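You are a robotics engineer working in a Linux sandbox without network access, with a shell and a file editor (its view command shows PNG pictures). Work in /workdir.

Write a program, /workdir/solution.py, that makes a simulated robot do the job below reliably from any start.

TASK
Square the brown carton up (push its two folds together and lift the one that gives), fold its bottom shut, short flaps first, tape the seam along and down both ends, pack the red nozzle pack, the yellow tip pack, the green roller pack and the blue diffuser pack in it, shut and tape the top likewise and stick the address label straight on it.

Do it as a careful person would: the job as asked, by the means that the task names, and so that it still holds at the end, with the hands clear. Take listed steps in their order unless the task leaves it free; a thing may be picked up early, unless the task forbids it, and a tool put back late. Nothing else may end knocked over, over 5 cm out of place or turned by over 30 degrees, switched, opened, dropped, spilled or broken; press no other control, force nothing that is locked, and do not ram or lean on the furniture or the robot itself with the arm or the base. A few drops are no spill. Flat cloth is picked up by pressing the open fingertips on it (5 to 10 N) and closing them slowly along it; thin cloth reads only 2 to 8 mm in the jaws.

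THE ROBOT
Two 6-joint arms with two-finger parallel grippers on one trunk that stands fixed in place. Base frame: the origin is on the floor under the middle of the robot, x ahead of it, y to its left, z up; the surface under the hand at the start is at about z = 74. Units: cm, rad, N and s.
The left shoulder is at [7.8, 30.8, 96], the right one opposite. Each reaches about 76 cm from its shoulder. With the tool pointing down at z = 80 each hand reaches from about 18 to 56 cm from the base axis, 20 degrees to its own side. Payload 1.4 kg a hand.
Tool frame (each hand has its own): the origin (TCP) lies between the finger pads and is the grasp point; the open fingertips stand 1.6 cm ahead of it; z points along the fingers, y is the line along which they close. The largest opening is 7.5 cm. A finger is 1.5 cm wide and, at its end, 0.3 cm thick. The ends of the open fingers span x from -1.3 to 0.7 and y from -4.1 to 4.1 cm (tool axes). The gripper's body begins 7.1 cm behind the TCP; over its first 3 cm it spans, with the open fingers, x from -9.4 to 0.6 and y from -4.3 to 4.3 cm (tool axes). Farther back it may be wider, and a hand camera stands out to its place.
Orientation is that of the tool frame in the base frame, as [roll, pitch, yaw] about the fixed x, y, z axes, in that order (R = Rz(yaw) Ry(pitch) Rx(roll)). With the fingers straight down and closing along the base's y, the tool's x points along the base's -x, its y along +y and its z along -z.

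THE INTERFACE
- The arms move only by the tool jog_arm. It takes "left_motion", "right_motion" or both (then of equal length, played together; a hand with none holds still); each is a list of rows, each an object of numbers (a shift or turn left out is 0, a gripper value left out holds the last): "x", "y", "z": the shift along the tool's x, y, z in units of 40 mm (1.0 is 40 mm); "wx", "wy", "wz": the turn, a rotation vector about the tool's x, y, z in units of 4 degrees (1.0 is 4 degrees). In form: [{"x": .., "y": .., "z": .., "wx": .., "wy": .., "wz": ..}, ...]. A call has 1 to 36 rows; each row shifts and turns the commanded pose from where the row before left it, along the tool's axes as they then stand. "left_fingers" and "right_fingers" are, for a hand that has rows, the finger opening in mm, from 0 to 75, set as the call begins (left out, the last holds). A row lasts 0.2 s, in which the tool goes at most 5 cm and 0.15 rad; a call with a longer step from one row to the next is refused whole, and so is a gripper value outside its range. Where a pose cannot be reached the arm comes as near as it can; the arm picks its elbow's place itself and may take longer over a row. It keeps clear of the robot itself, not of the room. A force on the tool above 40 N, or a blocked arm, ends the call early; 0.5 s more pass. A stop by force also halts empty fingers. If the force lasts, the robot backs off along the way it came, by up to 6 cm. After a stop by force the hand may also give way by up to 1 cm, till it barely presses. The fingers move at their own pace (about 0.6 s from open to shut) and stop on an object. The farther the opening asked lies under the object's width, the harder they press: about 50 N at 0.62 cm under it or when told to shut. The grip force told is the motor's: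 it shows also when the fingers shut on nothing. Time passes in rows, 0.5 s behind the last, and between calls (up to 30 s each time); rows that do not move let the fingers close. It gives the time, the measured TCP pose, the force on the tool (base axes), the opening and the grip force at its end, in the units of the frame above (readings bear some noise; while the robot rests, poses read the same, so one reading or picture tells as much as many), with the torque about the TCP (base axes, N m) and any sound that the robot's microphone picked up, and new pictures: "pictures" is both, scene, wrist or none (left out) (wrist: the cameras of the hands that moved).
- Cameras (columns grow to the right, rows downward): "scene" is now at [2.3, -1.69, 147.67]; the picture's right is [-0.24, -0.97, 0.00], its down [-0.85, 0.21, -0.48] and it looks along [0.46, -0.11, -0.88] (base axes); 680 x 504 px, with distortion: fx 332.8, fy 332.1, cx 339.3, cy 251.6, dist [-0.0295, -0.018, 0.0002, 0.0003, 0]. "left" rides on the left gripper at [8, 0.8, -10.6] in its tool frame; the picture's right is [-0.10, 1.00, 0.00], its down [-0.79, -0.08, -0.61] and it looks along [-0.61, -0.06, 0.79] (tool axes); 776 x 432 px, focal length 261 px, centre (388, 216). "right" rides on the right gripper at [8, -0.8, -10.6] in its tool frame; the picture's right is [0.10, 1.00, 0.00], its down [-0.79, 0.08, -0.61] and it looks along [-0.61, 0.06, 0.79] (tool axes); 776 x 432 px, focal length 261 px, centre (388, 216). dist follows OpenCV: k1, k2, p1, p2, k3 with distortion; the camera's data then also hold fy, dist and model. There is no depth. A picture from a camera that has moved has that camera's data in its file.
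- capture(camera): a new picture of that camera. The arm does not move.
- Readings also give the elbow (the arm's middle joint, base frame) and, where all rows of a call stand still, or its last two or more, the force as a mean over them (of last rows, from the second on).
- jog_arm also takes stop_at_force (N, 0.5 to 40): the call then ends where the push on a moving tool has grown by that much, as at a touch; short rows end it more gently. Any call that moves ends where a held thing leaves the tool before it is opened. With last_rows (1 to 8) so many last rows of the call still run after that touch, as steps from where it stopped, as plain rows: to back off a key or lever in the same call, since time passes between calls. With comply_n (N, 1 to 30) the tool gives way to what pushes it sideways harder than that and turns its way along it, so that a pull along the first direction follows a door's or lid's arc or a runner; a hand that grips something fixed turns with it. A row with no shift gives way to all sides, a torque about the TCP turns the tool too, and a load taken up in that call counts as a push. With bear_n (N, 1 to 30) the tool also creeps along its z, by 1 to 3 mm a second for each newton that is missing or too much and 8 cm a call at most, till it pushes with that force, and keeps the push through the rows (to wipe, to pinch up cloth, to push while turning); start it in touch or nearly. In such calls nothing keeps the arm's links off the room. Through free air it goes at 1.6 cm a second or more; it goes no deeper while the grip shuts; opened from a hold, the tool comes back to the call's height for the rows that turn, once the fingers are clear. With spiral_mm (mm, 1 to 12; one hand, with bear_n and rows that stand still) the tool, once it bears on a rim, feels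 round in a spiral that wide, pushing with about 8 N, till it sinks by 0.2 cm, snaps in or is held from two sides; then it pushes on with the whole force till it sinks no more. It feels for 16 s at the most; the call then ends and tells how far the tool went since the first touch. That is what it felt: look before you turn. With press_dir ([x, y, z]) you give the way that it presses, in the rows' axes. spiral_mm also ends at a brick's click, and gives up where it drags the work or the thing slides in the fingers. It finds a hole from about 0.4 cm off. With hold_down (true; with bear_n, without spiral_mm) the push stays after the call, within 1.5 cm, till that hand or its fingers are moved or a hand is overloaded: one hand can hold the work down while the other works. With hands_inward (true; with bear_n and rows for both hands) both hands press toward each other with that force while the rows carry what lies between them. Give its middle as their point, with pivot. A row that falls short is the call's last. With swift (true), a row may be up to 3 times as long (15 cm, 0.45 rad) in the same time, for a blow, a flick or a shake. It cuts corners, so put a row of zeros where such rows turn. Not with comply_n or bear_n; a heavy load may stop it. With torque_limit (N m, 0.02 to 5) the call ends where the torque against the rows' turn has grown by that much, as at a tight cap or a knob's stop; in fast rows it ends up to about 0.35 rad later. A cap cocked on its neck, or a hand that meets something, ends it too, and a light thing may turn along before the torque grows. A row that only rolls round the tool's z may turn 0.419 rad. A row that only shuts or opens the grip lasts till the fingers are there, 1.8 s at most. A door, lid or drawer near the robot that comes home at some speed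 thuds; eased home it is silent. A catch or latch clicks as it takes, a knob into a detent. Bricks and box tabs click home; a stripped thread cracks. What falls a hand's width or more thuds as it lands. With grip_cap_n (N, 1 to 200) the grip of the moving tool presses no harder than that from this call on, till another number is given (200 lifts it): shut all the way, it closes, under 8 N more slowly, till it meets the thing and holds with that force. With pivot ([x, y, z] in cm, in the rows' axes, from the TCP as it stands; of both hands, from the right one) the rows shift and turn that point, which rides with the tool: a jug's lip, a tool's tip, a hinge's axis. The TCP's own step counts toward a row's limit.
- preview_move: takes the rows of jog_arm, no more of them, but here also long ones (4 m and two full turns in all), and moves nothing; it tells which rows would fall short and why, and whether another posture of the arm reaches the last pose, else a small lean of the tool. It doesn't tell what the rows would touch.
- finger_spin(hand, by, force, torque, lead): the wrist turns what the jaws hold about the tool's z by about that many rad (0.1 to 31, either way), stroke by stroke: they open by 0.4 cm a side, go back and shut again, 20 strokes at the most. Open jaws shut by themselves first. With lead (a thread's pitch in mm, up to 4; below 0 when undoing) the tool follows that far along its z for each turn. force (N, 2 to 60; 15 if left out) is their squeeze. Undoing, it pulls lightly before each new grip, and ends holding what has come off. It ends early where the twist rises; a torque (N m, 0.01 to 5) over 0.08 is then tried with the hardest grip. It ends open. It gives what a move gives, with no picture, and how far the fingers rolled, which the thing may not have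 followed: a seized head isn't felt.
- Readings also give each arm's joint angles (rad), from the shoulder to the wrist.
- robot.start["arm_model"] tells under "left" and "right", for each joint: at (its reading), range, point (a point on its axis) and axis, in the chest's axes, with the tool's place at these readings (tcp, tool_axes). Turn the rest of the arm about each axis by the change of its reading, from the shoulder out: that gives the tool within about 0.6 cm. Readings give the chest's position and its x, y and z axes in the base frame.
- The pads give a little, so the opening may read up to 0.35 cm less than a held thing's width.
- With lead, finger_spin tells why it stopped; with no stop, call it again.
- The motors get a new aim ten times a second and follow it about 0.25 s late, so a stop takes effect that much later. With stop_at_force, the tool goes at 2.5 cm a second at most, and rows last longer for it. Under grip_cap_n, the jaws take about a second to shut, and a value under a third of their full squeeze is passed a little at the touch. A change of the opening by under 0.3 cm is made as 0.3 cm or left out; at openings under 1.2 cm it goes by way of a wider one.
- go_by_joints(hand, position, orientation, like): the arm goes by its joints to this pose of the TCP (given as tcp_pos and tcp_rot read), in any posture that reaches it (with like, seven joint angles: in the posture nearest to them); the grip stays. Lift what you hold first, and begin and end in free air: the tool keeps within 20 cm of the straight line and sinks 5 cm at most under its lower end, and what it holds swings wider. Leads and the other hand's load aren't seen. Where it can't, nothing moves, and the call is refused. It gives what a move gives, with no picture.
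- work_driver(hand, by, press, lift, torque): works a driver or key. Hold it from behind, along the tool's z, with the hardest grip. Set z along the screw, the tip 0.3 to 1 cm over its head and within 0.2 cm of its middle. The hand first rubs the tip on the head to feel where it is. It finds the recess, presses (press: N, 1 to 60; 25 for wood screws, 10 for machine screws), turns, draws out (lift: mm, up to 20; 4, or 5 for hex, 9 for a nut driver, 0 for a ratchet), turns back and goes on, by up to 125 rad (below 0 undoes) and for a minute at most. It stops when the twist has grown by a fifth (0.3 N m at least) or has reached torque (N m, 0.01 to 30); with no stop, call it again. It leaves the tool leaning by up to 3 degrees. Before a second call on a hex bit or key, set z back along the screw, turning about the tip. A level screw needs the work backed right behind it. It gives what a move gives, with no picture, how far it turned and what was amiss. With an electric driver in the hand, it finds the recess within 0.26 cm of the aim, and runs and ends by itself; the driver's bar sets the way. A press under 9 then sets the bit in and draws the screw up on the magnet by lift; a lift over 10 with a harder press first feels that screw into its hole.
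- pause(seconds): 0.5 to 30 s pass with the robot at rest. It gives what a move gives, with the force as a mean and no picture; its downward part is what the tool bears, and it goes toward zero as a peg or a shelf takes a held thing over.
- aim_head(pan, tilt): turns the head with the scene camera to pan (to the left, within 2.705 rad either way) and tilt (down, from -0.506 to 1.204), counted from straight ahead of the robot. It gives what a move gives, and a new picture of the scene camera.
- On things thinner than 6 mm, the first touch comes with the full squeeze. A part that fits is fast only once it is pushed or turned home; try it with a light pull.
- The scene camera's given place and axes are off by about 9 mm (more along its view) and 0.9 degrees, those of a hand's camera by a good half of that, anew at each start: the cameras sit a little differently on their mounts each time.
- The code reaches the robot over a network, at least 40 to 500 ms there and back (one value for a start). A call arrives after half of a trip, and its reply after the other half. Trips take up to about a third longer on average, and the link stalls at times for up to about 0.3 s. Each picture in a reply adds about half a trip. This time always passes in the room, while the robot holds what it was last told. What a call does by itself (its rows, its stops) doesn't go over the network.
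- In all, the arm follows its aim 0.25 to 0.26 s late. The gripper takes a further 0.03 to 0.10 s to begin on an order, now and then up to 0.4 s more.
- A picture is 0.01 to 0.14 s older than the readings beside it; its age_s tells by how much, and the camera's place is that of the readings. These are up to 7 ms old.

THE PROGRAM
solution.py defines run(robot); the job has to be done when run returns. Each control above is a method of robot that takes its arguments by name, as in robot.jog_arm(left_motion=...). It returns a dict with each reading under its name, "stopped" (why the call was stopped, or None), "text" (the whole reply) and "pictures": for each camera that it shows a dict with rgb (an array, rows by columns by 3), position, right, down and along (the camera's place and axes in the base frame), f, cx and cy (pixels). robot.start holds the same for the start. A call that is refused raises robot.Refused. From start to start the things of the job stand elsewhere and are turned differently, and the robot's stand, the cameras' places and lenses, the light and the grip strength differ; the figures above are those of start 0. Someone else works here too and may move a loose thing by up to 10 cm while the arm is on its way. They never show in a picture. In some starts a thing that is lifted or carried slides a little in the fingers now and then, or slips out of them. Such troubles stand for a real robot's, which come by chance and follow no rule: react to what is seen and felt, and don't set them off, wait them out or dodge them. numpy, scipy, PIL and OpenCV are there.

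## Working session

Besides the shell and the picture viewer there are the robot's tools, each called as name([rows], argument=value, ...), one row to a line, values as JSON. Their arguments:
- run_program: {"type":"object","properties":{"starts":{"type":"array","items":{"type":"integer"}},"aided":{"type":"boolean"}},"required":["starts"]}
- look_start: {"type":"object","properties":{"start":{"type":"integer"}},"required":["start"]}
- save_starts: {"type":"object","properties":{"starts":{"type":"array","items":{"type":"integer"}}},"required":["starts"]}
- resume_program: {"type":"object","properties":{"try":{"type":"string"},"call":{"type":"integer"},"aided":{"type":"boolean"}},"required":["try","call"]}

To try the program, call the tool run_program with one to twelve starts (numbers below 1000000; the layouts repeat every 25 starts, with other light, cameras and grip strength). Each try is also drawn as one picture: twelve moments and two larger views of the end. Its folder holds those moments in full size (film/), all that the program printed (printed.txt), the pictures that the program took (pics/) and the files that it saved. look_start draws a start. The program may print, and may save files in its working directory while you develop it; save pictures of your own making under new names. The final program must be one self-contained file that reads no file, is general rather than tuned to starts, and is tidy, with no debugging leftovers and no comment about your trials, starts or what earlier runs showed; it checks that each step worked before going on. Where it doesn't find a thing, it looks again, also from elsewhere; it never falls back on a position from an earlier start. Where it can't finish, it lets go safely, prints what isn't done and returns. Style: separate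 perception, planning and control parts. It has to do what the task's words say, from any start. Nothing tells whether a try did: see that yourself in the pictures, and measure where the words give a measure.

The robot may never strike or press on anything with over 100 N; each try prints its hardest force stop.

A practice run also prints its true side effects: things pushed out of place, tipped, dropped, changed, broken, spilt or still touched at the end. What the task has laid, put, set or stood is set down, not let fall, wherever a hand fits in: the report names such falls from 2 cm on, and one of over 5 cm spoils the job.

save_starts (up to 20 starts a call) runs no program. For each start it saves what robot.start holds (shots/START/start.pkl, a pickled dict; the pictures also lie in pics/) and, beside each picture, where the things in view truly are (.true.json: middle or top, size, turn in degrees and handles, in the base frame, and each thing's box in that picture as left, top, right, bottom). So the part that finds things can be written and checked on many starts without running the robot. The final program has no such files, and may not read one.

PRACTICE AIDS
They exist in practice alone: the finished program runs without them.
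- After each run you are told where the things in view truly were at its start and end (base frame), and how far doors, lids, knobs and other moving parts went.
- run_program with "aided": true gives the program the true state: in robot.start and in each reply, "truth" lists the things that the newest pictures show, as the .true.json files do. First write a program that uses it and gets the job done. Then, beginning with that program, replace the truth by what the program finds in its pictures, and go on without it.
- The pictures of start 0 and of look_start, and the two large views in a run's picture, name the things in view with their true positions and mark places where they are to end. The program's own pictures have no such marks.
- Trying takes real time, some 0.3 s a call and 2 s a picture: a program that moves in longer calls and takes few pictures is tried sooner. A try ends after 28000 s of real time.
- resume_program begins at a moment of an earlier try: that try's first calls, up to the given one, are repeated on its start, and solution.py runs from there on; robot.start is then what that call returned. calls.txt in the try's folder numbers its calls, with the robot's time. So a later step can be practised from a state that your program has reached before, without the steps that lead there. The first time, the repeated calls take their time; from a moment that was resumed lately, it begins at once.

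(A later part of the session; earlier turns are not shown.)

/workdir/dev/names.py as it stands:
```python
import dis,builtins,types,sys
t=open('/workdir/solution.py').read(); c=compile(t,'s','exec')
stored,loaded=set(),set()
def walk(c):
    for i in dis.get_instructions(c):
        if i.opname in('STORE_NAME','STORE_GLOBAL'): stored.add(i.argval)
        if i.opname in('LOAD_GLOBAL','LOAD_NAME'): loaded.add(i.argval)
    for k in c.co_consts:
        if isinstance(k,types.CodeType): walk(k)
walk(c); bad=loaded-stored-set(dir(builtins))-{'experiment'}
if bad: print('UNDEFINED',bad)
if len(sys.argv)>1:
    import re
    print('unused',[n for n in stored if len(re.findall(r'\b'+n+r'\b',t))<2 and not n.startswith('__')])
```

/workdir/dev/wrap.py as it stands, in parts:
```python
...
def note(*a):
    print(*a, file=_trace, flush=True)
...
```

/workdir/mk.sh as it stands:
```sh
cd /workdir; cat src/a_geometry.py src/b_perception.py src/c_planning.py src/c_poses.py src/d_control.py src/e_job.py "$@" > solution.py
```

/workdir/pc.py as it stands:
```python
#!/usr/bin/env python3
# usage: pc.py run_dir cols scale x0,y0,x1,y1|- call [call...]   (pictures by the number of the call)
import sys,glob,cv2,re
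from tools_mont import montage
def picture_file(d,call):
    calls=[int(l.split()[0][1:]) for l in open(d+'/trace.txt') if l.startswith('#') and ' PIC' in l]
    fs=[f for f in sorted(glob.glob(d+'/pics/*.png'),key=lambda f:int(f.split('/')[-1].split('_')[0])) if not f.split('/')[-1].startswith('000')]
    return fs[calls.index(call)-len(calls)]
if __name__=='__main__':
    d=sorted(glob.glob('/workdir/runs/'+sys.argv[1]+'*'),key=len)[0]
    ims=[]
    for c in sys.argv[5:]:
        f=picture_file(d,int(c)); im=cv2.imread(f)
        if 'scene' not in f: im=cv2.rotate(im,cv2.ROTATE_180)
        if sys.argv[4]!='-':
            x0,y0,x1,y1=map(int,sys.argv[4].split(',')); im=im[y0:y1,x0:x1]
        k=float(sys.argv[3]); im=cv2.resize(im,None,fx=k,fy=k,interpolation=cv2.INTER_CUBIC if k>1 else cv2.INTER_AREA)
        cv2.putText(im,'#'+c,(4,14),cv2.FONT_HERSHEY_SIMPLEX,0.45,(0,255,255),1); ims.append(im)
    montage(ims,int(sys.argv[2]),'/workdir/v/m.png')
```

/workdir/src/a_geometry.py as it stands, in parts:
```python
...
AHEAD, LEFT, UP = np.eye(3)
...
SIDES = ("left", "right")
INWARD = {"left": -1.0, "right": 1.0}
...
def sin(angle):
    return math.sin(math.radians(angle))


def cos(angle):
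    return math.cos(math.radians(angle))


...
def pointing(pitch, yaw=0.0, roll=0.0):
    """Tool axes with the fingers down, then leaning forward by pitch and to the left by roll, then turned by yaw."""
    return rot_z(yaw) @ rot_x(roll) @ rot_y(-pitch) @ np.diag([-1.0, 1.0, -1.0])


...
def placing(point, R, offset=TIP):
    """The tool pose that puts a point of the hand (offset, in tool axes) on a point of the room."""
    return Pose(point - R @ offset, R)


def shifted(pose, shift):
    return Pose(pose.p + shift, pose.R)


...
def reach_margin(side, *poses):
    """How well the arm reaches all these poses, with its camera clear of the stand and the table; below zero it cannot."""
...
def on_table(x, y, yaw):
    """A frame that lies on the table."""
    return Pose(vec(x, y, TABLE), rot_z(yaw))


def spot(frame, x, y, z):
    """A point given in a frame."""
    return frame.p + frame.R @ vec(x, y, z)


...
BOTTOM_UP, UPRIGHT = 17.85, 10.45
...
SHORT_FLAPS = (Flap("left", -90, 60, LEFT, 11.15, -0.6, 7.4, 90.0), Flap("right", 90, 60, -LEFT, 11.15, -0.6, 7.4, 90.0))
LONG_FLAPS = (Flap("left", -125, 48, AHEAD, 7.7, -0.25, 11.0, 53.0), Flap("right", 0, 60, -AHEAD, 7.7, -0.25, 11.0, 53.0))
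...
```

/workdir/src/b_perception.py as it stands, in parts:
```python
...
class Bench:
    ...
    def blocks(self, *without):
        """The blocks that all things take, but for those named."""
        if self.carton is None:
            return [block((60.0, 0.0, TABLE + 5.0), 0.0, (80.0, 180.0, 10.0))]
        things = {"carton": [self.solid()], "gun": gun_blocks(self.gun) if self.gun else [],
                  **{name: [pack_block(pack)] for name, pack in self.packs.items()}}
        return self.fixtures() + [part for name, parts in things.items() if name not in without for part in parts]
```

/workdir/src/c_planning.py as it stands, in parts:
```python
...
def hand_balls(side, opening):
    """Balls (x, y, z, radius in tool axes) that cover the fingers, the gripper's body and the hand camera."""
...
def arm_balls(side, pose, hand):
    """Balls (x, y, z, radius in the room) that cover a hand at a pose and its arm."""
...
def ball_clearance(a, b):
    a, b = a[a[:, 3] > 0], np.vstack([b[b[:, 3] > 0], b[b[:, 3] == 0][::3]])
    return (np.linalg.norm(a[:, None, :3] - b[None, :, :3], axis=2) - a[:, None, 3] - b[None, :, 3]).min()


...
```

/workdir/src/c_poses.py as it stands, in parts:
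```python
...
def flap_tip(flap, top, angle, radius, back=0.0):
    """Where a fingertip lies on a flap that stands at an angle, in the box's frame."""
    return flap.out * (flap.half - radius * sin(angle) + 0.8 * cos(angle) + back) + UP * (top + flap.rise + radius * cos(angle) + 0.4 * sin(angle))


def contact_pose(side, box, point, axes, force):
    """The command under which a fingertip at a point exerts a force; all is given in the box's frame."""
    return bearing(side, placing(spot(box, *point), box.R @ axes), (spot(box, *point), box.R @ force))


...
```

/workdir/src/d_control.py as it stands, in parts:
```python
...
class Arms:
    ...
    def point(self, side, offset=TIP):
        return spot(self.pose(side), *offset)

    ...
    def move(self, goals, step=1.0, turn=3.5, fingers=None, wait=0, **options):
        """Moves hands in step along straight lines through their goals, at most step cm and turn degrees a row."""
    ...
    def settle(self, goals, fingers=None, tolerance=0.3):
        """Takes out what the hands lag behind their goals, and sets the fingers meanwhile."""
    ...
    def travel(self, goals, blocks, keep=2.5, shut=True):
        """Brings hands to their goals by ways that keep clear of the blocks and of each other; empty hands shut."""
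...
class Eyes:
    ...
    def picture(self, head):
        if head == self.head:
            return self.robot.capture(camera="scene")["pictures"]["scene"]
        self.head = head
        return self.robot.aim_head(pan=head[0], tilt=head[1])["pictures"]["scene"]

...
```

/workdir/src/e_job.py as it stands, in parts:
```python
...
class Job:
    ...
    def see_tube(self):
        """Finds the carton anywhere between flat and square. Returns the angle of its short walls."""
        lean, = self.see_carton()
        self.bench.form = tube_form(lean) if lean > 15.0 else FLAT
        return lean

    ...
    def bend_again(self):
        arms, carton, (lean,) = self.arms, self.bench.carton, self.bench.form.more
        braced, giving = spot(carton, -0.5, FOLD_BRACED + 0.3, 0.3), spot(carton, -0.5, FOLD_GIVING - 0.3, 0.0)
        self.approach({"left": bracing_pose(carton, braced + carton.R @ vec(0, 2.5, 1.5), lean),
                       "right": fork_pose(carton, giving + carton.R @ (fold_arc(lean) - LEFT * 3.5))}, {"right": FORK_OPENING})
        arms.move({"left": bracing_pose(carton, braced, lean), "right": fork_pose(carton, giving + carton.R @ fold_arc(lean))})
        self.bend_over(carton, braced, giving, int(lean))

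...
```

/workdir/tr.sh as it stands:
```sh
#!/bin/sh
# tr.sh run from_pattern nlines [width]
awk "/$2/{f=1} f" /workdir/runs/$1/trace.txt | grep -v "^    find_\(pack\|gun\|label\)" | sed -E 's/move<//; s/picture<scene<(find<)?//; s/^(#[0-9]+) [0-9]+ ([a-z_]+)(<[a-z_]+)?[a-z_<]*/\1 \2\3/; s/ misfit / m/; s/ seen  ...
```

```bash
cd /workdir; ./mk.sh >/dev/null; cd dev; head -12 lib.py; cat > t_plough.py <<'E'
from lib2 import *
for bx,by in ((38,-4),(42.5,-3.5),(47,-4),(50,-4)):
    box=on_table(bx,by,0)
    print("box",bx,by)
    for flap in SHORT_FLAPS:
        for pitch in (5,10,15,20,25):
            row=[]
            for roll in (0,10,20,30,40):
                R=pointing(pitch,flap.azimuth,-INWARD[flap.side]*roll)
                P=[placing(spot(box,*flap_tip(flap,BOTTOM_UP,a,5.5)),R) for a in (-45,0,35)]
                row.append("%5.2f"%reach_margin(flap.side,*P))
            print("  ",flap.side,pitch," ".join(row))
E
python3 t_plough.py
```

```text
import sys,json,pickle,glob,os,time
sys.path.insert(0,'/workdir')
from tools_mont import montage
for f in ('a_geometry','b_perception','c_planning','c_poses'): exec(open(f'/workdir/src/{f}.py').read())
np.set_printoptions(precision=2,suppress=True,linewidth=170)
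def pic(path):
    d=json.load(open(path[:-4]+'.json')); d['rgb']=cv2.imread(path)[:,:,::-1].copy(); return d
def truth(s):
    d={}
    for c in ['scene','right','left']:
        for t in json.load(open(f'/workdir/shots/{s}/pics/000_{c}.true.json'))['things']: d[t['name']]=t
    return d
box 38 -4
   left 5  0.09  0.32  0.53  0.74  0.91
   left 10  0.18  0.40  0.61  0.82  0.85
   left 15  0.25  0.47  0.68  0.89  0.79
   left 20  0.32  0.54  0.75  0.92  0.74
   left 25  0.39  0.60  0.81  0.87  0.69
   right 5  0.18  0.39  0.60  0.81  0.72
   right 10  0.22  0.43  0.64  0.85  0.68
   right 15  0.26  0.47  0.68  0.83  0.64
   right 20  0.29  0.51  0.72  0.79  0.62
   right 25  0.32  0.54  0.74  0.74  0.59
box 42.5 -3.5
   left 5 -0.07  0.25  0.50  0.74  0.99
   left 10  0.05  0.34  0.59  0.83  0.95
   left 15  0.15  0.42  0.66  0.90  0.90
   left 20  0.22  0.48  0.72  0.94  0.85
   left 25  0.29  0.54  0.78  0.90  0.81
   right 5  0.09  0.34  0.58  0.82  0.85
   right 10  0.14  0.39  0.63  0.85  0.81
   right 15  0.18  0.43  0.67  0.81  0.78
   right 20  0.22  0.47  0.71  0.76  0.75
   right 25  0.26  0.51  0.72  0.72  0.71
box 47 -4
   left 5 -0.28  0.08  0.38  0.68  0.98
   left 10 -0.25  0.18  0.48  0.79  0.94
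   left 15 -0.18  0.27  0.58  0.87  0.91
   left 20  0.02  0.36  0.67  0.90  0.87
   left 25  0.14  0.45  0.73  0.87  0.84
   right 5 -0.08  0.27  0.55  0.82  0.82
   right 10 -0.00  0.32  0.60  0.79  0.78
   right 15  0.05  0.36  0.64  0.75  0.74
   right 20  0.10  0.40  0.67  0.71  0.70
   right 25  0.14  0.43  0.68  0.68  0.67
box 50 -4
   left 5 -0.38 -0.11  0.21  0.52  0.83
   left 10 -0.30 -0.07  0.31  0.63  0.91
   left 15 -0.22  0.09  0.40  0.73  0.87
   left 20 -0.18  0.17  0.49  0.82  0.84
   left 25 -0.13  0.26  0.58  0.84  0.82
   right 5 -0.30  0.17  0.50  0.79  0.79
   right 10 -0.28  0.24  0.55  0.77  0.75
   right 15 -0.16  0.29  0.60  0.73  0.72
   right 20 -0.05  0.33  0.63  0.70  0.68
   right 25  0.01  0.37  0.66  0.66  0.65
```

```bash
cd /workdir; cat > dev/show.py <<'E'
def show(job, px, tag):
    job.eyes.picture(job.eyes.head)
    T = px.T; a = job.arms
    ax = T["lB"]["axis"]
    note("   >>", tag, "th %.0f long %.0f short %.0f t%.0f | lB %.0f rB %.0f f %.0f b %.0f | Lw %s tip %s | Rw %s tip %s | F %s %s" % (
        T["th"]["now"], T["C"]["yaw"], math.degrees(math.atan2(ax[1], ax[0])), T["C"]["tilt"], T["lB"]["now"], T["rB"]["now"], T["fB"]["now"], T["bB"]["now"],
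        np.array(T["lB"]["pivot"]), a.point("left"), np.array(T["rB"]["pivot"]), a.point("right"),
        np.round(a.reply["left_contact_force"]), np.round(a.reply["right_contact_force"])))
E
cat > dev/x31.py <<'E'
def plough(box, top, angle, force=0.0):
    out = {}
    for flap in SHORT_FLAPS:
        axes = pointing(np.interp(angle, (0, 35, 60, 130), (8, 17, 38, 24)), flap.azimuth, -INWARD[flap.side] * np.interp(angle, (30, 70), (18, 0)))
        way = max(angle, 35)
        out[flap.side] = contact_pose(flap.side, box, flap_tip(flap, top, angle, 5.7), axes, -force * (flap.out * cos(way) + UP * sin(way)))
    return out
def experiment(job, px):
    arms, box, top = job.arms, job.bench.carton, BOTTOM_UP
    start = {s: shifted(p, UP * 1.5) for s, p in plough(box, top, -55).items()}
    arms.travel(start, job.bench.blocks(), keep=2.0)
    arms.settle(start)
    show(job, px, -55)
    for angle in (-30, -15, 0, 15, 30, 45, 60, 80, 100, 120, 143):
        arms.move(plough(box, top, angle, 3.5 * min(max(angle + 25, 0) / 50, 1)), step=1.2)
        show(job, px, angle)
        if px.T["th"]["now"] < 65: break
E
./mkdev.py - 096_start2 3 dev/show.py dev/x31.py
```

```text
resume /workdir/runs/096_start2 call 84
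```

resume_program(try="096_start2", call=84, aided=true)

```text
start 2: the program ran to its end; ended at 227 s after 24 calls; force stops 0; side effects: pk carton left is still touched; pk carton right bottom is still touched; pk carton left bottom is still touched; picture: runs/098_start2/film.png
truly, at the start (base frame, cm): brown carton middle [45.6, -16.2, 74.2], turned -69.0 degrees; red nozzle pack middle [37.4, 7.6, 75.5], turned -107.0 degrees; brown carton inside top [41.5, -17.8, 81.8], turned -69.0 degrees; yellow tip pack middle [46.6, 3.6, 75.4], turned 39.0 degrees; green roller pack middle [45.5, 16.4, 75.6], turned -167.0 degrees; blue diffuser pack middle [56.9, 10.3, 75.5], turned -8.0 degrees; address label middle [67.9, 3.1, 81.5], turned -77.0 degrees; brown carton left bottom flap middle [36.4, -16.0, 74.8], turned to 0.0 degrees (shut 90.0, open 0.0); brown carton front bottom flap middle [37.4, -19.4, 74.2], turned to 0.0 degrees (shut 90.0, open 0.0); brown carton left wall middle [44.3, -12.9, 74.8], turned to 2.0 degrees (shut 90.0, open 0.0); brown carton back bottom flap middle [42.8, -33.4, 75.1], turned to 0.0 degrees (shut 90.0, open 0.0); brown carton back wall middle [51.1, -30.1, 75.1], turned to 178.0 degrees (shut 90.0, open 0.0); brown carton left top flap middle [52.3, -9.8, 74.8], turned to 0.0 degrees (shut 90.0, open 0.0); brown carton front top flap middle [53.9, -13.0, 74.2], turned to 0.0 degrees (shut 90.0, open 0.0); brown carton back top flap middle [59.4, -26.9, 75.1], turned to 0.0 degrees (shut 90.0, open 0.0)
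truly, at the end (base frame, cm): brown carton middle [35.9, -4.2, 86.6], turned -88.0 degrees; red nozzle pack middle [41.2, 37.3, 75.5], turned -86.0 degrees; brown carton inside top [43.7, -4.0, 91.0], turned -88.0 degrees; yellow tip pack middle [47.6, 28.3, 75.4], turned -46.0 degrees; green roller pack middle [50.9, 38.2, 75.6], turned 93.0 degrees; blue diffuser pack middle [35.2, 28.3, 75.5], turned -42.0 degrees; address label middle [67.9, 3.1, 81.5], turned -77.0 degrees; brown carton right bottom flap middle [43.9, -12.2, 88.8], turned to 129.3 degrees (shut 90.0, open 0.0); brown carton left bottom flap middle [43.5, 5.8, 94.7], turned to 21.0 degrees (shut 90.0, open 0.0); brown carton right wall middle [43.9, -15.2, 86.5], turned to 89.9 degrees (shut 90.0, open 0.0); brown carton left wall middle [43.3, 7.2, 86.5], turned to 89.9 degrees (shut 90.0, open 0.0); brown carton front bottom flap middle [36.0, -4.2, 95.5], turned to -1.2 degrees (shut 90.0, open 0.0); brown carton back wall middle [51.3, -3.8, 86.4], turned to 90.1 degrees (shut 90.0, open 0.0); brown carton right top flap middle [43.8, -15.2, 78.0], turned to -0.2 degrees (shut 90.0, open 0.0); brown carton back bottom flap middle [51.9, -3.8, 95.2], turned to -6.3 degrees (shut 90.0, open 0.0); brown carton left top flap middle [43.2, 7.1, 78.0], turned to 0.1 degrees (shut 90.0, open 0.0)
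truly, parts that move: brown carton left bottom flap turns from 90 (shut) to 0 (open) degrees: 0 at the start, 0 to 24 on the way, 21 at the end; brown carton front bottom flap turns from 90 (shut) to 0 (open) degrees: 0 at the start, -1.2 to 1.2 on the way, -1.2 at the end; brown carton left wall turns from 90 (shut) to 0 (open) degrees: 2 at the start, 2 to 89.9 on the way, 89.9 at the end; brown carton back bottom flap turns from 90 (shut) to 0 (open) degrees: 0 at the start, -15.9 to 0 on the way, -6.3 at the end; brown carton back wall turns from 90 (shut) to 0 (open) degrees: 178 at the start, 90.1 to 178 on the way, 90.1 at the end; brown carton left top flap turns from 90 (shut) to 0 (open) degrees: 0 at the start, 0 to 0.1 on the way, 0.1 at the end; brown carton front top flap turns from 90 (shut) to 0 (open) degrees: 0 at the start, 0 to 1.2 on the way, 1.2 at the end; brown carton back top flap turns from 90 (shut) to 0 (open) degrees: 0 at the start, 0 to 0 on the way, 0 at the end
DONE | 227 s, 108 calls, 12 pics | []
```

```bash
cd /workdir; grep ">>" runs/098_start2/trace.txt | sed -E 's/ +/ /g; s/\. / /g; s/\.\]/]/g'
```

```text
 >> -55 th 84 long -89 short -4 t90 | lB -0 rB -0 f 1 b -6 | Lw [41.6 8.8 91.3] tip [43.3 14.2 95.8] | Rw [ 42 -13.5 91.3] tip [ 41.6 -18.4 95.8] | F [-2 2 0] [-1 -1 0]
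 >> -30 th 84 long -89 short -4 t90 | lB -0 rB -0 f 1 b -6 | Lw [41.6 8.8 91.3] tip [43.2 12.7 95.9] | Rw [ 42 -13.5 91.3] tip [ 41.7 -16.8 96.2] | F [-2 1 -1] [-1 -1 -2]
 >> -15 th 84 long -89 short -4 t90 | lB -0 rB 0 f 1 b -6 | Lw [41.6 8.8 91.3] tip [43 11.1 96.4] | Rw [ 42 -13.5 91.3] tip [ 41.8 -15.3 96.7] | F [-5 4 -2] [-3 -2 -2]
 >> 0 th 84 long -89 short -5 t90 | lB 7 rB 6 f 1 b -6 | Lw [41.6 8.9 91.3] tip [42.8 9.7 96.7] | Rw [ 41.9 -13.4 91.3] tip [ 41.7 -14.1 96.9] | F [-1 4 -1] [-4 -4 -3]
 >> 15 th 84 long -89 short -5 t90 | lB 13 rB 14 f 1 b -6 | Lw [41.6 9 91.3] tip [42.7 8.6 96.5] | Rw [ 41.9 -13.4 91.3] tip [ 41.7 -13 96.7] | F [-2 4 1] [-2 -4 -0]
 >> 30 th 84 long -89 short -5 t90 | lB 24 rB 24 f 0 b -6 | Lw [41.6 9 91.3] tip [42.6 6.9 96 ] | Rw [ 41.8 -13.4 91.3] tip [ 41.8 -11.6 96.2] | F [2 2 2] [-1 -3 2]
 >> 45 th 84 long -89 short -5 t90 | lB 22 rB 35 f 0 b -6 | Lw [41.6 8.9 91.3] tip [42.8 7.1 95 ] | Rw [ 41.8 -13.4 91.3] tip [ 41.8 -10.7 95.5] | F [-1 6 2] [ 1 -2 4]
 >> 60 th 81 long -89 short -8 t90 | lB 19 rB 51 f -1 b -8 | Lw [41.2 8.5 91.3] tip [43.2 7 93.5] | Rw [ 41.7 -13.9 91.3] tip [41.9 -9.9 94.6] | F [3 5 2] [-1 -3 5]
 >> 80 th 81 long -88 short -7 t90 | lB 18 rB 61 f -1 b -12 | Lw [41.3 8.1 91.3] tip [43.1 7.3 91.5] | Rw [ 41.9 -14.2 91.3] tip [42.1 -9.7 93.8] | F [-3 10 2] [-5 -6 8]
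 >> 100 th 81 long -88 short -7 t90 | lB 22 rB 65 f -1 b -14 | Lw [41.5 8.2 91.3] tip [43.3 7.2 91.3] | Rw [ 42.1 -14.2 91.3] tip [42.4 -9.6 93.4] | F [-3 10 8] [-1 -5 15]
 >> 120 th 81 long -88 short -7 t90 | lB 24 rB 67 f -1 b -16 | Lw [42.2 8.2 91.3] tip [44 7.2 91.3] | Rw [ 42.8 -14.2 91.3] tip [43.1 -9.6 93 ] | F [-2 9 12] [-6 -4 17]
 >> 143 th 88 long -88 short 0 t91 | lB 22 rB 130 f -1 b -6 | Lw [43.5 7.4 91.1] tip [45.2 6.7 91.2] | Rw [ 44.1 -15 91.1] tip [ 43.4 -10.3 88.5] | F [ 1 4 18] [1 2 3]
```

```bash
cd /workdir; grep -n "Flap\b\|FLAPS\|flap\." src/b_perception.py src/c_planning.py | cut -c1-190; sed -n '/^def standing_form/,/^def [a-z_]*(/p' src/b_perception.py; sed -n '/^def find_carton/,/^def top_face/p' src/b_perception.py | head -50; grep -h "see_carton" -A1 runs/09[45]_start[07]/trace.txt | grep find_carton | tail -12 | cut -c1-120
```

```text
src/b_perception.py:220:        for flap, angle in zip(FLAPS, np.minimum(values[3:], 90)):
src/b_perception.py:221:            root = flap.out * flap.half + UP * (top + flap.rise)
src/b_perception.py:222:            edge = root + FLAP * (UP * cos(angle) - flap.out * sin(angle))
src/b_perception.py:223:            parts.append(np.array([spot(frame, *(point + np.cross(UP, flap.out) * end)) for point in (root, edge) for end in (-flap.reach, flap.reach)]))
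src/b_perception.py:342:    angles = tuple(flap.rest * (number < folded) for number, flap in enumerate(FLAPS))
def standing_form(top, folded=0):
    """The standing box with so many of its upper flaps folded."""
    angles = tuple(flap.rest * (number < folded) for number, flap in enumerate(FLAPS))
    return Form(standing_shape(top), angles, lambda frame: box_block(frame, top + FLAP * cos(min(angles))), top / 2 + 3.2,
                top == BOTTOM_UP and not folded)


def shut_form(top):
def find_carton(view, table, form, near):
    """The carton in a form, where it is expected or else anywhere."""
    card = cv2.morphologyEx((view.coloured("card") > 0.5).astype(np.uint8), cv2.MORPH_CLOSE, np.ones((3, 3)))
    holes = np.zeros(card.shape, np.uint8)
    cv2.drawContours(holes, cv2.findContours(card, cv2.RETR_EXTERNAL, cv2.CHAIN_APPROX_SIMPLE)[0], -1, 1, -1)
    evidence = np.maximum(view.evidence("card"), 2.0 * cv2.erode(holes, np.ones((3, 3))) - 1).astype(np.float32)
    evidence[cv2.dilate(view.coloured("tape").astype(np.float32), np.ones((3, 3))) > 0.9] = 0.0
    steps, yaw = (10.0,) * len(form.more), yaw_of(near.R)
    leans = [(lean,) for lean in (45.0, 65.0, 90.0) if form.shape is tube_shape]
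    fit = fit_outline(view, evidence, form.shape, [(*near.p[:2], yaw, *more) for more in (form.more, *leans)], (1.0, 1.0, 4.0, *steps))
    if trusted(fit):
        return fit
    if form is FLAT:
        return find_flat_carton(view, table)
    return search(view, evidence, form.shape, card_middles(view, table), yaw + np.arange(-80, 90, 10), form.more, steps)


def find_pack_below(view, name, near):
    """A pack as a hand's camera sees it, between the dark fingers."""
    evidence, _ = pack_evidence(view, name)
    evidence = np.where(view.tones[2] < -1.0, np.maximum(evidence, 0), evidence)
    guesses = [(near.p[0] + x, near.p[1] + y, yaw_of(near.R)) for x in (-1.5, 0, 1.5) for y in (-1.5, 0, 1.5)]
    return fit_outline(view, evidence, pack_shape(near.size), guesses, (0.7, 0.7, 5.0), 2.0)


def find_roller(view, gun):
    """The gun in the hand, near a pose; the first two values tell how far its roller is off along x and y."""
    strip = np.vstack([cylinder(GUN_ROLLER, ROLLER_RADIUS, TAPE_WIDTH / 2), [(7.5, -2.2, z) for z in (-2.4, 2.4)]])
    parts = strip, cylinder(GUN_ROLL, ROLL_RADIUS, TAPE_WIDTH / 2), corners(GUN_HANDLE)

    def shape(values):
        turned = rot_x(values[2]) @ rot_y(values[3]) @ gun.R
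        return [spot(gun, *GUN_ROLLER) + vec(*values[:2], 0) + (part - GUN_ROLLER) @ turned.T for part in parts]

    guesses = [(x, y, 0, 0) for x in (-2, 0, 2) for y in (-2, 0, 2)]
    return fit_outline(view, view.evidence("gun"), shape, guesses, (0.8, 0.8, 3.0, 3.0), 1.5)


def find_roller_end(view, box, place):
    """The roller on the box's top, near a place in the box's frame, by its black end; the values tell how far it is off."""
    disc = cylinder(np.zeros(3), 0.7, 0.0)[:18:2] @ rot_y(90).T
    offsets = np.array([(x, y, 0.0) for x in np.arange(-2.5, 2.55, 0.1) for y in np.arange(-1.6, 1.7, 0.2)])
    on, *beyond = (view.sample(view.tones[2], box.p + (place + offsets[:, None] + disc - AHEAD * out) @ box.R.T).mean(axis=1)
                   for out in (2.7, 3.8, 4.4, 5.0))
    contrast = np.min(beyond, axis=0) - on - 0.05 * np.linalg.norm(offsets, axis=1)
    return Fit(offsets[contrast.argmax()], 0.0, contrast.max())


def top_face(view, solid):
    find_carton  [51.1 18.2 49.9 92.5 94.  62.2 51.6] misfit 0.22 seen 0.99
    find_carton  [ 48.3  15.5  51.8 119.1 109.5   4.3  62.8] misfit 0.06 seen 0.97
    find_carton  [ 44.1  -7.8  54.6  91.9 101.6  45.   54.7] misfit 0.02 seen 0.93
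    find_carton  [44.  -7.8 54.3 80.2 90.  43.9 86.9] misfit 0.03 seen 0.95
    find_carton  [44.2 -7.7 53.9 90.7 89.8 53.4 84. ] misfit 0.07 seen 0.72
    find_carton  [ 42.   -8.6  57.9 105.   85.2  42.7  87.4] misfit 0.03 seen 0.94
    find_carton  [42.  -8.7 58.1 81.5 81.2 42.9 87.2] misfit 0.03 seen 0.94
    find_carton  [42.3 -8.5 56.9 91.8 97.4 61.8 31.5] misfit 0.07 seen 0.62
    find_carton  [ 41.5   8.3  51.3  70.4  83.7 -11.4  85.3] misfit 0.05 seen 0.97
    find_carton  [40.8  9.3 51.7 89.5 90.3 44.5 60.4] misfit 0.06 seen 0.94
    find_carton  [41.6 -5.8 54.8 87.7 87.  43.  87.2] misfit 0.02 seen 0.90
    find_carton  [40.2 -4.9 52.5 98.5 96.9 44.6 45.8] misfit 0.02 seen 0.92
```

```bash
cd /workdir/dev; cat > t_plough2.py <<'E'
from lib2 import *
def poses(box,top,a,rolls,pit,force,aside,az):
    out={}
    for flap,roll,z in zip(LONG_FLAPS,rolls,az):
        R=pointing(np.interp(a,(-15,15,35,60,90),pit),z,-INWARD[flap.side]*roll)
        w=max(a-10,25) if a<75 else a-5
        out[flap.side]=contact_pose(flap.side,box,flap_tip(flap,top,a,np.interp(a,(45,90),(5.9,5.3)))+LEFT*(1.5-INWARD[flap.side]*aside*np.interp(a,(15,60),(0.3,1))),R,-force*(flap.out*cos(w)+UP*sin(w)))
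    return out
steps=((-55,0),(-15,3),(0,5.5),(20,7),(40,9),(60,9),(90,10))
res=[]
for rolls in itertools.product((25,35,45,55),(-10,0,10,20)):
  for pit in ((10,16,24,36,42),(12,22,32,42,44),(16,28,36,42,44)):
    for aside in (0,2):
      for az in ((-180,0),(-165,0),(-150,0)):
        m=9;c=99
        for b in ((41,-6,56),(44,-8,54),(48,-8,58)):
            box=on_table(*b)
            for top in (BOTTOM_UP,UPRIGHT):
                for a,f in steps:
                    P=poses(box,top,a,rolls,pit,f,aside,az)
                    m=min(m,*(reach_margin(s,P[s]) for s in SIDES))
                    if m<0: break
                    if top==BOTTOM_UP and b[0]==44: c=min(c,ball_clearance(*[arm_balls(s,P[s],hand_balls(s,0.0)) for s in SIDES]))
        if m>0: res.append((round(c,1),round(m,2),rolls,pit[0],aside,az[0]))
res.sort(reverse=True)
for p in (10,12,16):
    for z in (-180,-165,-150):
        print([r for r in res if r[3]==p and r[5]==z][:4])
E
time python3 t_plough2.py | sed 's/np.float64//g'
```

```text
[((7.8), (0.09), (55, -10), 10, 2, -180), ((6.7), (0.11), (55, -10), 10, 0, -180), ((5.8), (0.24), (55, 0), 10, 2, -180), ((5.6), (0.09), (45, -10), 10, 2, -180)]
[((5.5), (0.09), (55, -10), 10, 2, -165), ((4.6), (0.11), (55, -10), 10, 0, -165), ((3.9), (0.26), (55, 0), 10, 2, -165), ((3.8), (0.09), (45, -10), 10, 2, -165)]
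[((3.2), (0.09), (55, -10), 10, 2, -150), ((2.5), (0.11), (55, -10), 10, 0, -150), ((1.9), (0.09), (45, -10), 10, 2, -150), ((1.8), (0.27), (55, 0), 10, 2, -150)]
[((8.6), (0.13), (55, -10), 12, 2, -180), ((7.7), (0.15), (55, -10), 12, 0, -180), ((6.7), (0.22), (55, 0), 12, 2, -180), ((6.5), (0.13), (45, -10), 12, 2, -180)]
[((6.2), (0.13), (55, -10), 12, 2, -165), ((5.3), (0.15), (55, -10), 12, 0, -165), ((4.7), (0.13), (45, -10), 12, 2, -165), ((4.6), (0.23), (55, 0), 12, 2, -165)]
[((3.9), (0.13), (55, -10), 12, 2, -150), ((3.1), (0.15), (55, -10), 12, 0, -150), ((2.8), (0.13), (45, -10), 12, 2, -150), ((2.4), (0.31), (55, 0), 12, 2, -150)]
[((10.0), (0.22), (55, -10), 16, 2, -180), ((8.7), (0.19), (55, -10), 16, 0, -180), ((8.2), (0.22), (55, 0), 16, 2, -180), ((8.0), (0.22), (45, -10), 16, 2, -180)]
[((7.6), (0.22), (55, -10), 16, 2, -165), ((6.8), (0.21), (55, -10), 16, 0, -165), ((6.2), (0.22), (45, -10), 16, 2, -165), ((6.0), (0.23), (55, 0), 16, 2, -165)]
[((5.3), (0.22), (55, -10), 16, 2, -150), ((4.5), (0.23), (55, -10), 16, 0, -150), ((4.3), (0.22), (45, -10), 16, 2, -150), ((3.8), (0.31), (55, 0), 16, 2, -150)]
real	0m5.145s
user	0m5.012s
sys	0m0.103s
```

```bash
cd /workdir/dev; python3 drysim.py 2 5 | cut -c1-400; cd ..; ./mkdev.py 3 096_start2 3
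```

```text
2 OK 938s 315 calls 67 pics cpu 12 Lr(41,38,0) Lg(54,38,-180) Ly(54,28,-45) Lb(34,28,-90) drag(44,-5,-3) carry[29. -1. 90.][ 0.6  -0.74 -0.31] shift(44,-8,61) shift(42,-4,-4) roll roll shift(44,-8,61) shift(44,-24,44)
5 OK 917s 311 calls 65 pics cpu 8 Ly(41,38,-90) Lg(51,38,90) carry[28. -8. 90.][ 0.56 -0.77 -0.31] shift(46,-8,61) tow(47,-63,7)(48,-64,21)(20,0,0) shift(42,-4,-4) roll roll shift(46,-8,61) tow(48,-64,21)(47,-63,7)(20,0,0)
resume /workdir/runs/096_start2 call 84
```

resume_program(try="096_start2", call=84, aided=true)

```text
start 2: the program ran to its end; ended at 310 s after 47 calls; force stops 0; side effects: none; picture: runs/099_start2/film.png
truly, at the start (base frame, cm): brown carton middle [45.6, -16.2, 74.2], turned -69.0 degrees; red nozzle pack middle [37.4, 7.6, 75.5], turned -107.0 degrees; brown carton inside top [41.5, -17.8, 81.8], turned -69.0 degrees; yellow tip pack middle [46.6, 3.6, 75.4], turned 39.0 degrees; green roller pack middle [45.5, 16.4, 75.6], turned -167.0 degrees; blue diffuser pack middle [56.9, 10.3, 75.5], turned -8.0 degrees; address label middle [67.9, 3.1, 81.5], turned -77.0 degrees; brown carton left bottom flap middle [36.4, -16.0, 74.8], turned to 0.0 degrees (shut 90.0, open 0.0); brown carton front bottom flap middle [37.4, -19.4, 74.2], turned to 0.0 degrees (shut 90.0, open 0.0); brown carton left wall middle [44.3, -12.9, 74.8], turned to 2.0 degrees (shut 90.0, open 0.0); brown carton back bottom flap middle [42.8, -33.4, 75.1], turned to 0.0 degrees (shut 90.0, open 0.0); brown carton back wall middle [51.1, -30.1, 75.1], turned to 178.0 degrees (shut 90.0, open 0.0); brown carton left top flap middle [52.3, -9.8, 74.8], turned to 0.0 degrees (shut 90.0, open 0.0); brown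 carton front top flap middle [53.9, -13.0, 74.2], turned to 0.0 degrees (shut 90.0, open 0.0); brown carton back top flap middle [59.4, -26.9, 75.1], turned to 0.0 degrees (shut 90.0, open 0.0)
truly, at the end (base frame, cm): brown carton middle [39.7, -14.0, 86.6], turned -28.0 degrees; red nozzle pack middle [41.2, 37.3, 75.5], turned -86.0 degrees; brown carton inside top [43.2, -7.2, 91.1], turned -28.0 degrees; yellow tip pack middle [47.6, 28.3, 75.4], turned -46.0 degrees; green roller pack middle [50.9, 38.2, 75.6], turned 93.0 degrees; blue diffuser pack middle [35.2, 28.3, 75.5], turned -42.0 degrees; address label middle [67.9, 3.1, 81.5], turned -77.0 degrees; brown carton back bottom flap middle [45.9, -3.4, 94.0], turned to 52.9 degrees (shut 90.0, open 0.0); brown carton front bottom flap middle [41.1, -11.3, 94.0], turned to 53.2 degrees (shut 90.0, open 0.0); brown carton back wall middle [47.3, -0.7, 86.6], turned to 92.3 degrees (shut 90.0, open 0.0); brown carton right bottom flap middle [50.1, -10.7, 91.3], turned to 89.8 degrees (shut 90.0, open 0.0); brown carton left bottom flap middle [36.9, -4.0, 90.7], turned to 99.1 degrees (shut 90.0, open 0.0); brown carton right wall middle [53.4, -12.6, 86.6], turned to 87.7 degrees (shut 90.0, open 0.0); brown carton left wall middle [33.6, -2.1, 86.6], turned to 87.7 degrees (shut 90.0, open 0.0); brown carton front top flap middle [39.7, -13.9, 77.8], turned to 1.8 degrees (shut 90.0, open 0.0); brown carton right top flap middle [53.4, -12.6, 78.2], turned to -0.0 degrees (shut 90.0, open 0.0)
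truly, parts that move: brown carton left bottom flap turns from 90 (shut) to 0 (open) degrees: 0 at the start, 0 to 163 on the way, 99.1 at the end; brown carton front bottom flap turns from 90 (shut) to 0 (open) degrees: 0 at the start, -8.4 to 90.3 on the way, 53.2 at the end; brown carton left wall turns from 90 (shut) to 0 (open) degrees: 2 at the start, 2 to 88.3 on the way, 87.7 at the end; brown carton back bottom flap turns from 90 (shut) to 0 (open) degrees: 0 at the start, -17.6 to 90.3 on the way, 52.9 at the end; brown carton back wall turns from 90 (shut) to 0 (open) degrees: 178 at the start, 91.7 to 178 on the way, 92.3 at the end; brown carton left top flap turns from 90 (shut) to 0 (open) degrees: 0 at the start, 0 to 0 on the way, -0 at the end; brown carton front top flap turns from 90 (shut) to 0 (open) degrees: 0 at the start, -2 to 11.6 on the way, 1.8 at the end; brown carton back top flap turns from 90 (shut) to 0 (open) degrees: 0 at the start, -3.6 to 1.2 on the way, 1.2 at the end
HALTED before taping its bottom | 309 s, 131 calls, 6 pics | []
```

```bash
cd /workdir; ./tr.sh 099_start2 "STEP 3" 70 190
```

```text
=== STEP 3 folding its bottom shut at call 84
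--- attempt fold_pair at call 84
#85 travel<approach L[42.8 14.5 99.6] F[1 0 1] R[41. -18.7 100. ] F[-1 0 0] | C=[34.1 -1.8 86.6],-89,t90 | red=[41.2 37.3 75.5],-86,t0 | yellow=[47.6 28.3 75.4],-46,t0 | green=[50.9 38.2 75.
#86 settle<approach L[42.9 14.5 99.9] F[1 -1 0]
#87 see_carton PIC
    find_carton  [42.4 -1.9  0.7  0.5 -1.3 -3.1 -3.8] m0.01 s0.96
#88 lead_flaps<fold_pair L[42.4 7.2 98.2] F[5 1 3] R[41.4 -11.7 98.5] F[1 -4 3] | lB=22 | rB=22
#89 lead_flaps<fold_pair L[42.9 6.3 96.9] F[-2 7 2] R[41.5 -10.7 97.3] F[-1 -6 3] | rB=42 | th=79 | fB=-2
#90 lead_flaps<fold_pair L[43.1 6. 96.3] F[-3 7 6] R[41.8 -10.1 96.2] F[-6 -5 4] | lB=31 | rB=55 | bB=-11
#91 lead_flaps<fold_pair L[43.2 5.4 95.6] F[0 6 8] R[42.1 -9.9 95.8] F[0 -4 9] | C=[34.2 -2.2 86.6],-89,t90 | lB=42 | rB=60 | fB=-6
#92 lead_flaps<fold_pair L[43.2 5. 95.1] F[-2 7 11] R[42.2 -9.8 95.5] F[-1 -6 10] | lB=50 | rB=64 | bB=-14
#93 lead_flaps<fold_pair L[43.4 5. 94.8] F[2 4 15] R[42.3 -9.8 95.3] F[-1 -5 13] | lB=54
#94 lead_flaps<fold_pair L[43.5 5. 94.7] F[1 5 20] R[42.4 -9.8 95.1] F[-2 -5 15] | C=[34.6 -2.3 86.6],-89,t90
#95 lead_flaps<fold_pair L[43.5 5. 94.6] F[1 5 20] R[42.5 -9.8 95. ] F[-2 -4 19] | rB=67
#96 lead_flaps<fold_pair L[43.6 5. 94.5] F[0 5 22] R[42.5 -9.8 94.8] F[-2 -4 20]
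#97 lead_flaps<fold_pair L[43.9 5. 94.5] F[-2 6 22] R[42.8 -9.8 94.7] F[-1 -4 21] | C=[35.1 -2.4 86.6],-89,t90 | bB=-18
#98 lead_flaps<fold_pair L[43.9 5. 94.4] F[-1 5 21] R[42.9 -9.8 94.6] F[-1 -3 21] | th=82
#99 lead_flaps<fold_pair L[43.9 5. 94.3] F[0 4 22] R[42.9 -9.8 94.6] F[0 -3 22] | lB=57
#100 lead_flaps<fold_pair L[42.1 4.2 90.2] F[-1 -2 5] R[40.4 -10.2 89.5] F[1 1 1] | C=[34.2 -3.4 86.6],-90,t90 | lB=139 | rB=129 | th=88 | fB=-1 | bB=-6
#101 lead_flaps<fold_pair L[41.8 4.8 88.7] F[-2 -4 7] R[40.2 -12.3 86.6] F[1 5 1] | lB=156 | rB=162 | fT=-0
#102 settle<lead_flaps L[42.5 5.6 87.8] F[-2 -6 8] R[41.6 -11. 87.7] F[4 4 3] | C=[35. -2.8 87.2],-85,t90 | lB=161 | rB=156
#103 settle<lead_flaps L[42.9 6. 87.3] F[1 -7 7] R[42.2 -10.1 88.2] F[3 3 2] | C=[35.3 -2.2 87.5],-85,t91
#104 settle<lead_flaps L[42.9 6. 87.4] F[3 -6 5] R[42.1 -10. 88.2] F[0 2 1] | rB=153
#105 pause<lead_flaps
#106 lead_flaps<fold_pair L[42.8 12.7 99.5] F[1 -1 1] R[41.2 -17.5 99.8] F[5 2 2] | C=[35. -2.4 86.6],-84,t90 | lB=99 | rB=94
#107 see_carton PIC
    find_carton  [43.  -2.   4.8 84.9 92.4 -6.1 -0.5] m0.01 s0.95
--- attempt fold_pair at call 107
#108 travel<approach L[41.7 13.2 87.2] F[0 0 2] R[43.1 -17.2 87.1] F[1 0 2]
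#109 settle<approach R[43. -17.1 86.7] F[-1 -1 2]
#110 see_carton PIC
    find_carton  [43.  -2.1  5.  91.1 91.4 -6.   0.5] m0.02 s0.96
#111 squeeze_along<shift_box L[41.8 10. 87.5] F[-5 5 -1] R[42.6 -13.9 87.2] F[0 -5 0] | C=[35.1 -2. 86.7],-85,t90
#112 squeeze_along<shift_box L[33.7 -1.6 87.6] F[-6 7 2] R[54.5 -14.6 88.1] F[1 -3 1] | C=[40.1 -13.3 86.6],-32,t90 | rB=90
#113 squeeze_along<shift_box L[30.4 -0.1 86.9] F[1 -1 0] R[56.7 -15.7 87.2] F[-8 1 0] | bT=-0
#114 see_carton PIC
    find_carton  [44.7 -6.9 57.8 89.8 90.  -4.9 -0.6] m0.01 s0.93
#115 travel<approach L[48.8 11.2 110.1] F[-2 0 -2] R[42.8 -19.1 102. ] F[3 0 2]
#116 travel<approach L[50.7 5. 99.9] F[-3 3 0] R[37.7 -18.2 100.6] F[0 0 0]
#117 settle<approach R[37.6 -17.9 100.5] F[0 -1 1]
#118 see_carton PIC
    find_carton  [45.  -7.1 58.4 90.3 91.4 -5.7  1. ] m0.01 s0.94
#119 lead_flaps<fold_pair L[46.3 -1.8 98.3] F[3 4 3] R[41.7 -12.2 98.9] F[3 -3 5] | C=[40.3 -13.1 86.6],-28,t90 | bB=31 | fB=23
#120 lead_flaps<fold_pair L[46.7 -1.9 97.2] F[3 8 6] R[41.9 -11.7 96.9] F[-1 -5 3] | C=[40.1 -13.5 86.6],-28,t90 | fB=41 | fT=4
#121 lead_flaps<fold_pair L[46.3 -2.8 97. ] F[3 7 9] R[42. -11.6 95.2] F[0 -4 7] | C=[39.7 -14.2 86.6],-28,t90 | fB=62 | fT=9
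#122 lead_flaps<fold_pair L[46.2 -3.1 96.6] F[-2 9 9] R[42. -11.5 93.3] F[0 -4 7] | C=[39.5 -14.6 86.5],-29,t89 | fB=90 | bB=38 | bT=-4
#123 lead_flaps<fold_pair L[45.8 -3.8 95.7] F[4 6 10] R[42. -11.6 93.2] F[-3 -2 14] | bB=58
#124 lead_flaps<fold_pair L[45.9 -3.7 95.4] F[-2 7 12] R[42. -11.6 93.1] F[-2 -4 12] | bB=61
#125 lead_flaps<fold_pair L[45.8 -3.8 95.3] F[-1 7 15] R[42. -11.6 93.1] F[-2 -4 12]
#126 lead_flaps<fold_pair L[45.6 -3.9 94.7] F[-3 7 14] R[42. -11.5 93.1] F[-2 -3 11] | bB=76
#127 lead_flaps<fold_pair L[45.7 -3.7 94. ] F[-1 5 19] R[42.1 -11.4 93.2] F[-1 -2 11] | bB=90
#128 lead_flaps<fold_pair L[46. -3.8 94.1] F[-2 6 14] R[42.1 -11.3 93.1] F[-4 -3 15] | C=[39.7 -14.2 86.6],-29,t90
#129 pause<lead_flaps
#130 lead_flaps<fold_pair L[49.5 3.1 99.3] F[0 1 -1] R[38.2 -17.3 100. ] F[3 1 1] | bB=53 | fB=53 | bT=1 | fT=2
#131 see_carton PIC
    find_carton  [44.  -7.6 62.3 91.1 89.9 55.  54.3] m0.02 s0.92
=== STEP 4 taping its bottom at call 131
HALTED before taping its bottom
```

```bash
cd /workdir; grep -n "STEP" runs/096_start2/trace.txt; for r in 094_start0 094_start2 094_start5 094_start7 095_start0 095_start2 095_start5 095_start7 096_start2 096_start5; do echo -n "$r: "; awk '/STEP 3/{exit} {print}' runs/$r/trace.txt | grep "th=" | sed -E 's/^#([0-9]+) [0-9]+ (move<)?([a-z_]+).*th=([0-9]+).*/\3:\4/' | tail -9 | tr '\n' ' '; echo; done; ./tr.sh 096_start2 "STEP 2" 22 170
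```

```text
1:=== STEP 0 finding the things at call 0
20:=== STEP 1 squaring the carton up at call 10
90:=== STEP 2 standing it bottom up at call 70
110:=== STEP 3 folding its bottom shut at call 84
094_start0: travel:2 bend_over:32 anchor:21 
094_start2: travel:2 open_out:33 bend_over:132 bend_over:89 carry_tube:86 carry_tube:80 
094_start5: travel:2 open_out:33 bend_over:134 bend_over:91 carry_tube:83 
094_start7: travel:2 open_out:36 bend_over:134 bend_over:92 
095_start0: travel:2 open_out:35 bend_over:134 bend_over:91 carry_tube:87 
095_start2: travel:2 open_out:31 bend_over:133 bend_over:90 carry_tube:87 carry_tube:82 
095_start5: travel:2 open_out:32 bend_over:134 bend_over:91 carry_tube:76 
095_start7: travel:2 open_out:34 bend_over:134 bend_over:91 grip:88 
096_start2: travel:2 open_out:32 bend_over:135 bend_over:92 carry_tube:89 carry_tube:85 
096_start5: travel:2 open_out:31 bend_over:135 bend_over:92 carry_tube:77 
=== STEP 2 standing it bottom up at call 70
--- attempt stand_bottom_up at call 70
#71 see_carton PIC
    find_carton  [42.9 -9.8  2.9 94.9] m0.02 s0.96
#72 travel<approach L[26.6 10.8 95.5] F[-1 1 -1] R[30.5 -45.9 95.7] F[0 0 0]
#73 travel<approach L[26.2 -7.1 91.8] F[-1 3 1] R[20.1 -50.2 98.2] F[0 0 0]
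#74 settle<approach L[26.3 -7.2 91.7] F[0 -1 1] g7.5 R[19.9 -50. 98. ] F[1 -1 0]
#75 see_carton PIC
    find_carton  [43.  -9.5  2.9 93.7] m0.02 s0.86
#76 carry_tube<roll_box L[32.5 -6.7 89.5] F[-1 1 0] g7.5
#77 carry_tube<roll_box L[32.9 -7.1 91.6] F[0 0 -1] g2.5 | bB=-4 | th=89
#78 carry_tube<roll_box L[33.5 -7.4 93.5] F[1 -1 2] g0.4 | bB=-19
#79 carry_tube<roll_box L[47.9 -0.5 97.2] F[-7 3 -4] g0.3 | bB=-6 | th=85
#80 carry_tube<roll_box L[49.7 -0.5 96.1] F[-6 1 -2] g0.3
#81 grip<carry_tube L[49.7 -0.6 96.1] F[2 -1 0] g7.5
#82 carry_tube<roll_box L[49.1 1.5 103.9] F[-4 0 -2] g7.5
#83 see_carton PIC | C=[34.1 -1.8 86.6],-89,t90
    find_carton  [42.5 -2.  -3.3  2.7 -3.7 -5.3 -4.4] m0.02 s0.94
#84 roll_box<stand_bottom_up PIC
    top_face  open
=== STEP 3 folding its bottom shut at call 84
--- attempt fold_short_flaps at call 84
```

```bash
cd /workdir; cat > dev/x32.py <<'E'
def experiment(job, px):
    pause = job.arms.pause
    for hold in (15, 45, 60):
        def longer(s):
            for _ in range(1 + int(hold > 30)): pause(hold / (1 + int(hold > 30)))
        job.arms.pause = longer
        job.see_tube(); job.bend_again(); job.see_tube()
        note("   >> hold", 2 * hold, "th", px.T["th"]["now"])
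    pause(30); job.see_tube(); note("   >> after 30 s", px.T["th"]["now"])
E
./mkdev.py - 096_start2 2 dev/x32.py
```

```text
resume /workdir/runs/096_start2 call 70
```

resume_program(try="096_start2", call=70, aided=true)

```text
start 2: the program ran to its end; ended at 486 s after 36 calls; force stops 0; side effects: none; picture: runs/100_start2/film.png
truly, at the start (base frame, cm): brown carton middle [45.6, -16.2, 74.2], turned -69.0 degrees; red nozzle pack middle [37.4, 7.6, 75.5], turned -107.0 degrees; brown carton inside top [41.5, -17.8, 81.8], turned -69.0 degrees; yellow tip pack middle [46.6, 3.6, 75.4], turned 39.0 degrees; green roller pack middle [45.5, 16.4, 75.6], turned -167.0 degrees; blue diffuser pack middle [56.9, 10.3, 75.5], turned -8.0 degrees; address label middle [67.9, 3.1, 81.5], turned -77.0 degrees; brown carton left bottom flap middle [36.4, -16.0, 74.8], turned to 0.0 degrees (shut 90.0, open 0.0); brown carton front bottom flap middle [37.4, -19.4, 74.2], turned to 0.0 degrees (shut 90.0, open 0.0); brown carton left wall middle [44.3, -12.9, 74.8], turned to 2.0 degrees (shut 90.0, open 0.0); brown carton back bottom flap middle [42.8, -33.4, 75.1], turned to 0.0 degrees (shut 90.0, open 0.0); brown carton back wall middle [51.1, -30.1, 75.1], turned to 178.0 degrees (shut 90.0, open 0.0); brown carton left top flap middle [52.3, -9.8, 74.8], turned to 0.0 degrees (shut 90.0, open 0.0); brown carton front top flap middle [53.9, -13.0, 74.2], turned to 0.0 degrees (shut 90.0, open 0.0); brown carton back top flap middle [59.4, -26.9, 75.1], turned to 0.0 degrees (shut 90.0, open 0.0)
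truly, at the end (base frame, cm): brown carton middle [42.7, -5.2, 74.2], turned -85.0 degrees; red nozzle pack middle [41.2, 37.3, 75.5], turned -86.0 degrees; brown carton inside top [38.2, -5.6, 81.8], turned -85.0 degrees; yellow tip pack middle [47.6, 28.3, 75.4], turned -46.0 degrees; green roller pack middle [50.9, 38.2, 75.6], turned 93.0 degrees; blue diffuser pack middle [35.2, 28.3, 75.5], turned -42.0 degrees; address label middle [67.9, 3.1, 81.5], turned -77.0 degrees; brown carton left wall middle [41.7, 6.3, 81.9], turned to 92.4 degrees (shut 90.0, open 0.0); brown carton left bottom flap middle [33.2, 5.5, 81.9], turned to -0.0 degrees (shut 90.0, open 0.0); brown carton left top flap middle [50.1, 7.0, 81.9], turned to -0.0 degrees (shut 90.0, open 0.0); brown carton right wall middle [43.7, -16.0, 81.9], turned to 92.4 degrees (shut 90.0, open 0.0); brown carton right bottom flap middle [35.2, -16.8, 81.9], turned to 0.0 degrees (shut 90.0, open 0.0); brown carton right top flap middle [52.1, -15.3, 81.9], turned to 0.0 degrees (shut 90.0, open 0.0); brown carton front bottom flap middle [33.8, -6.0, 74.2], turned to 0.0 degrees (shut 90.0, open 0.0); brown carton front top flap middle [51.5, -4.4, 74.2], turned to 0.0 degrees (shut 90.0, open 0.0); brown carton back wall middle [42.6, -4.6, 89.5], turned to 87.6 degrees (shut 90.0, open 0.0)
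truly, parts that move: brown carton left bottom flap turns from 90 (shut) to 0 (open) degrees: 0 at the start, 0 to 0 on the way, -0 at the end; brown carton front bottom flap turns from 90 (shut) to 0 (open) degrees: 0 at the start, 0 to 0.1 on the way, 0 at the end; brown carton left wall turns from 90 (shut) to 0 (open) degrees: 2 at the start, 2 to 135 on the way, 92.4 at the end; brown carton back bottom flap turns from 90 (shut) to 0 (open) degrees: 0 at the start, 0 to 0 on the way, 0 at the end; brown carton back wall turns from 90 (shut) to 0 (open) degrees: 178 at the start, 45 to 178 on the way, 87.6 at the end; brown carton left top flap turns from 90 (shut) to 0 (open) degrees: 0 at the start, 0 to 0 on the way, -0 at the end; brown carton front top flap turns from 90 (shut) to 0 (open) degrees: 0 at the start, 0 to 0.1 on the way, 0 at the end; brown carton back top flap turns from 90 (shut) to 0 (open) degrees: 0 at the start, 0 to 0 on the way, 0 at the end
DONE | 486 s, 106 calls, 10 pics | []
```

```bash
cd /workdir; grep -E ">>|TROUBLE|find_carton" runs/100_start2/trace.txt | cut -c1-100; grep -o "th=[0-9]*" runs/100_start2/trace.txt | tr '\n' ' '
```

```text
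    find_carton  [42.9 -9.8  2.9 94.8] misfit 0.02 seen 0.96
    find_carton  [42.9 -9.7  2.6 94.3] misfit 0.01 seen 0.96
    find_carton  [43.  -8.4  3.5 94.8] misfit 0.01 seen 0.96
   >> hold 30 th 92.4
    find_carton  [43.  -8.2  3.7 94.1] misfit 0.01 seen 0.96
    find_carton  [43.  -8.2  3.7 94. ] misfit 0.01 seen 0.96
    find_carton  [42.9 -6.9  4.1 94.4] misfit 0.02 seen 0.96
   >> hold 90 th 92.4
    find_carton  [42.9 -6.7  4.5 93.8] misfit 0.02 seen 0.96
    find_carton  [42.9 -6.7  4.5 93.6] misfit 0.01 seen 0.96
    find_carton  [43.1 -6.4  4.4 97.3] misfit 0.02 seen 0.96
   >> hold 120 th 92.4
    find_carton  [43.1 -5.9  4.6 95.1] misfit 0.02 seen 0.96
   >> after 30 s 92.4
th=92 th=96 th=135 th=92 th=96 th=135 th=92 th=96 th=135 th=92 
```

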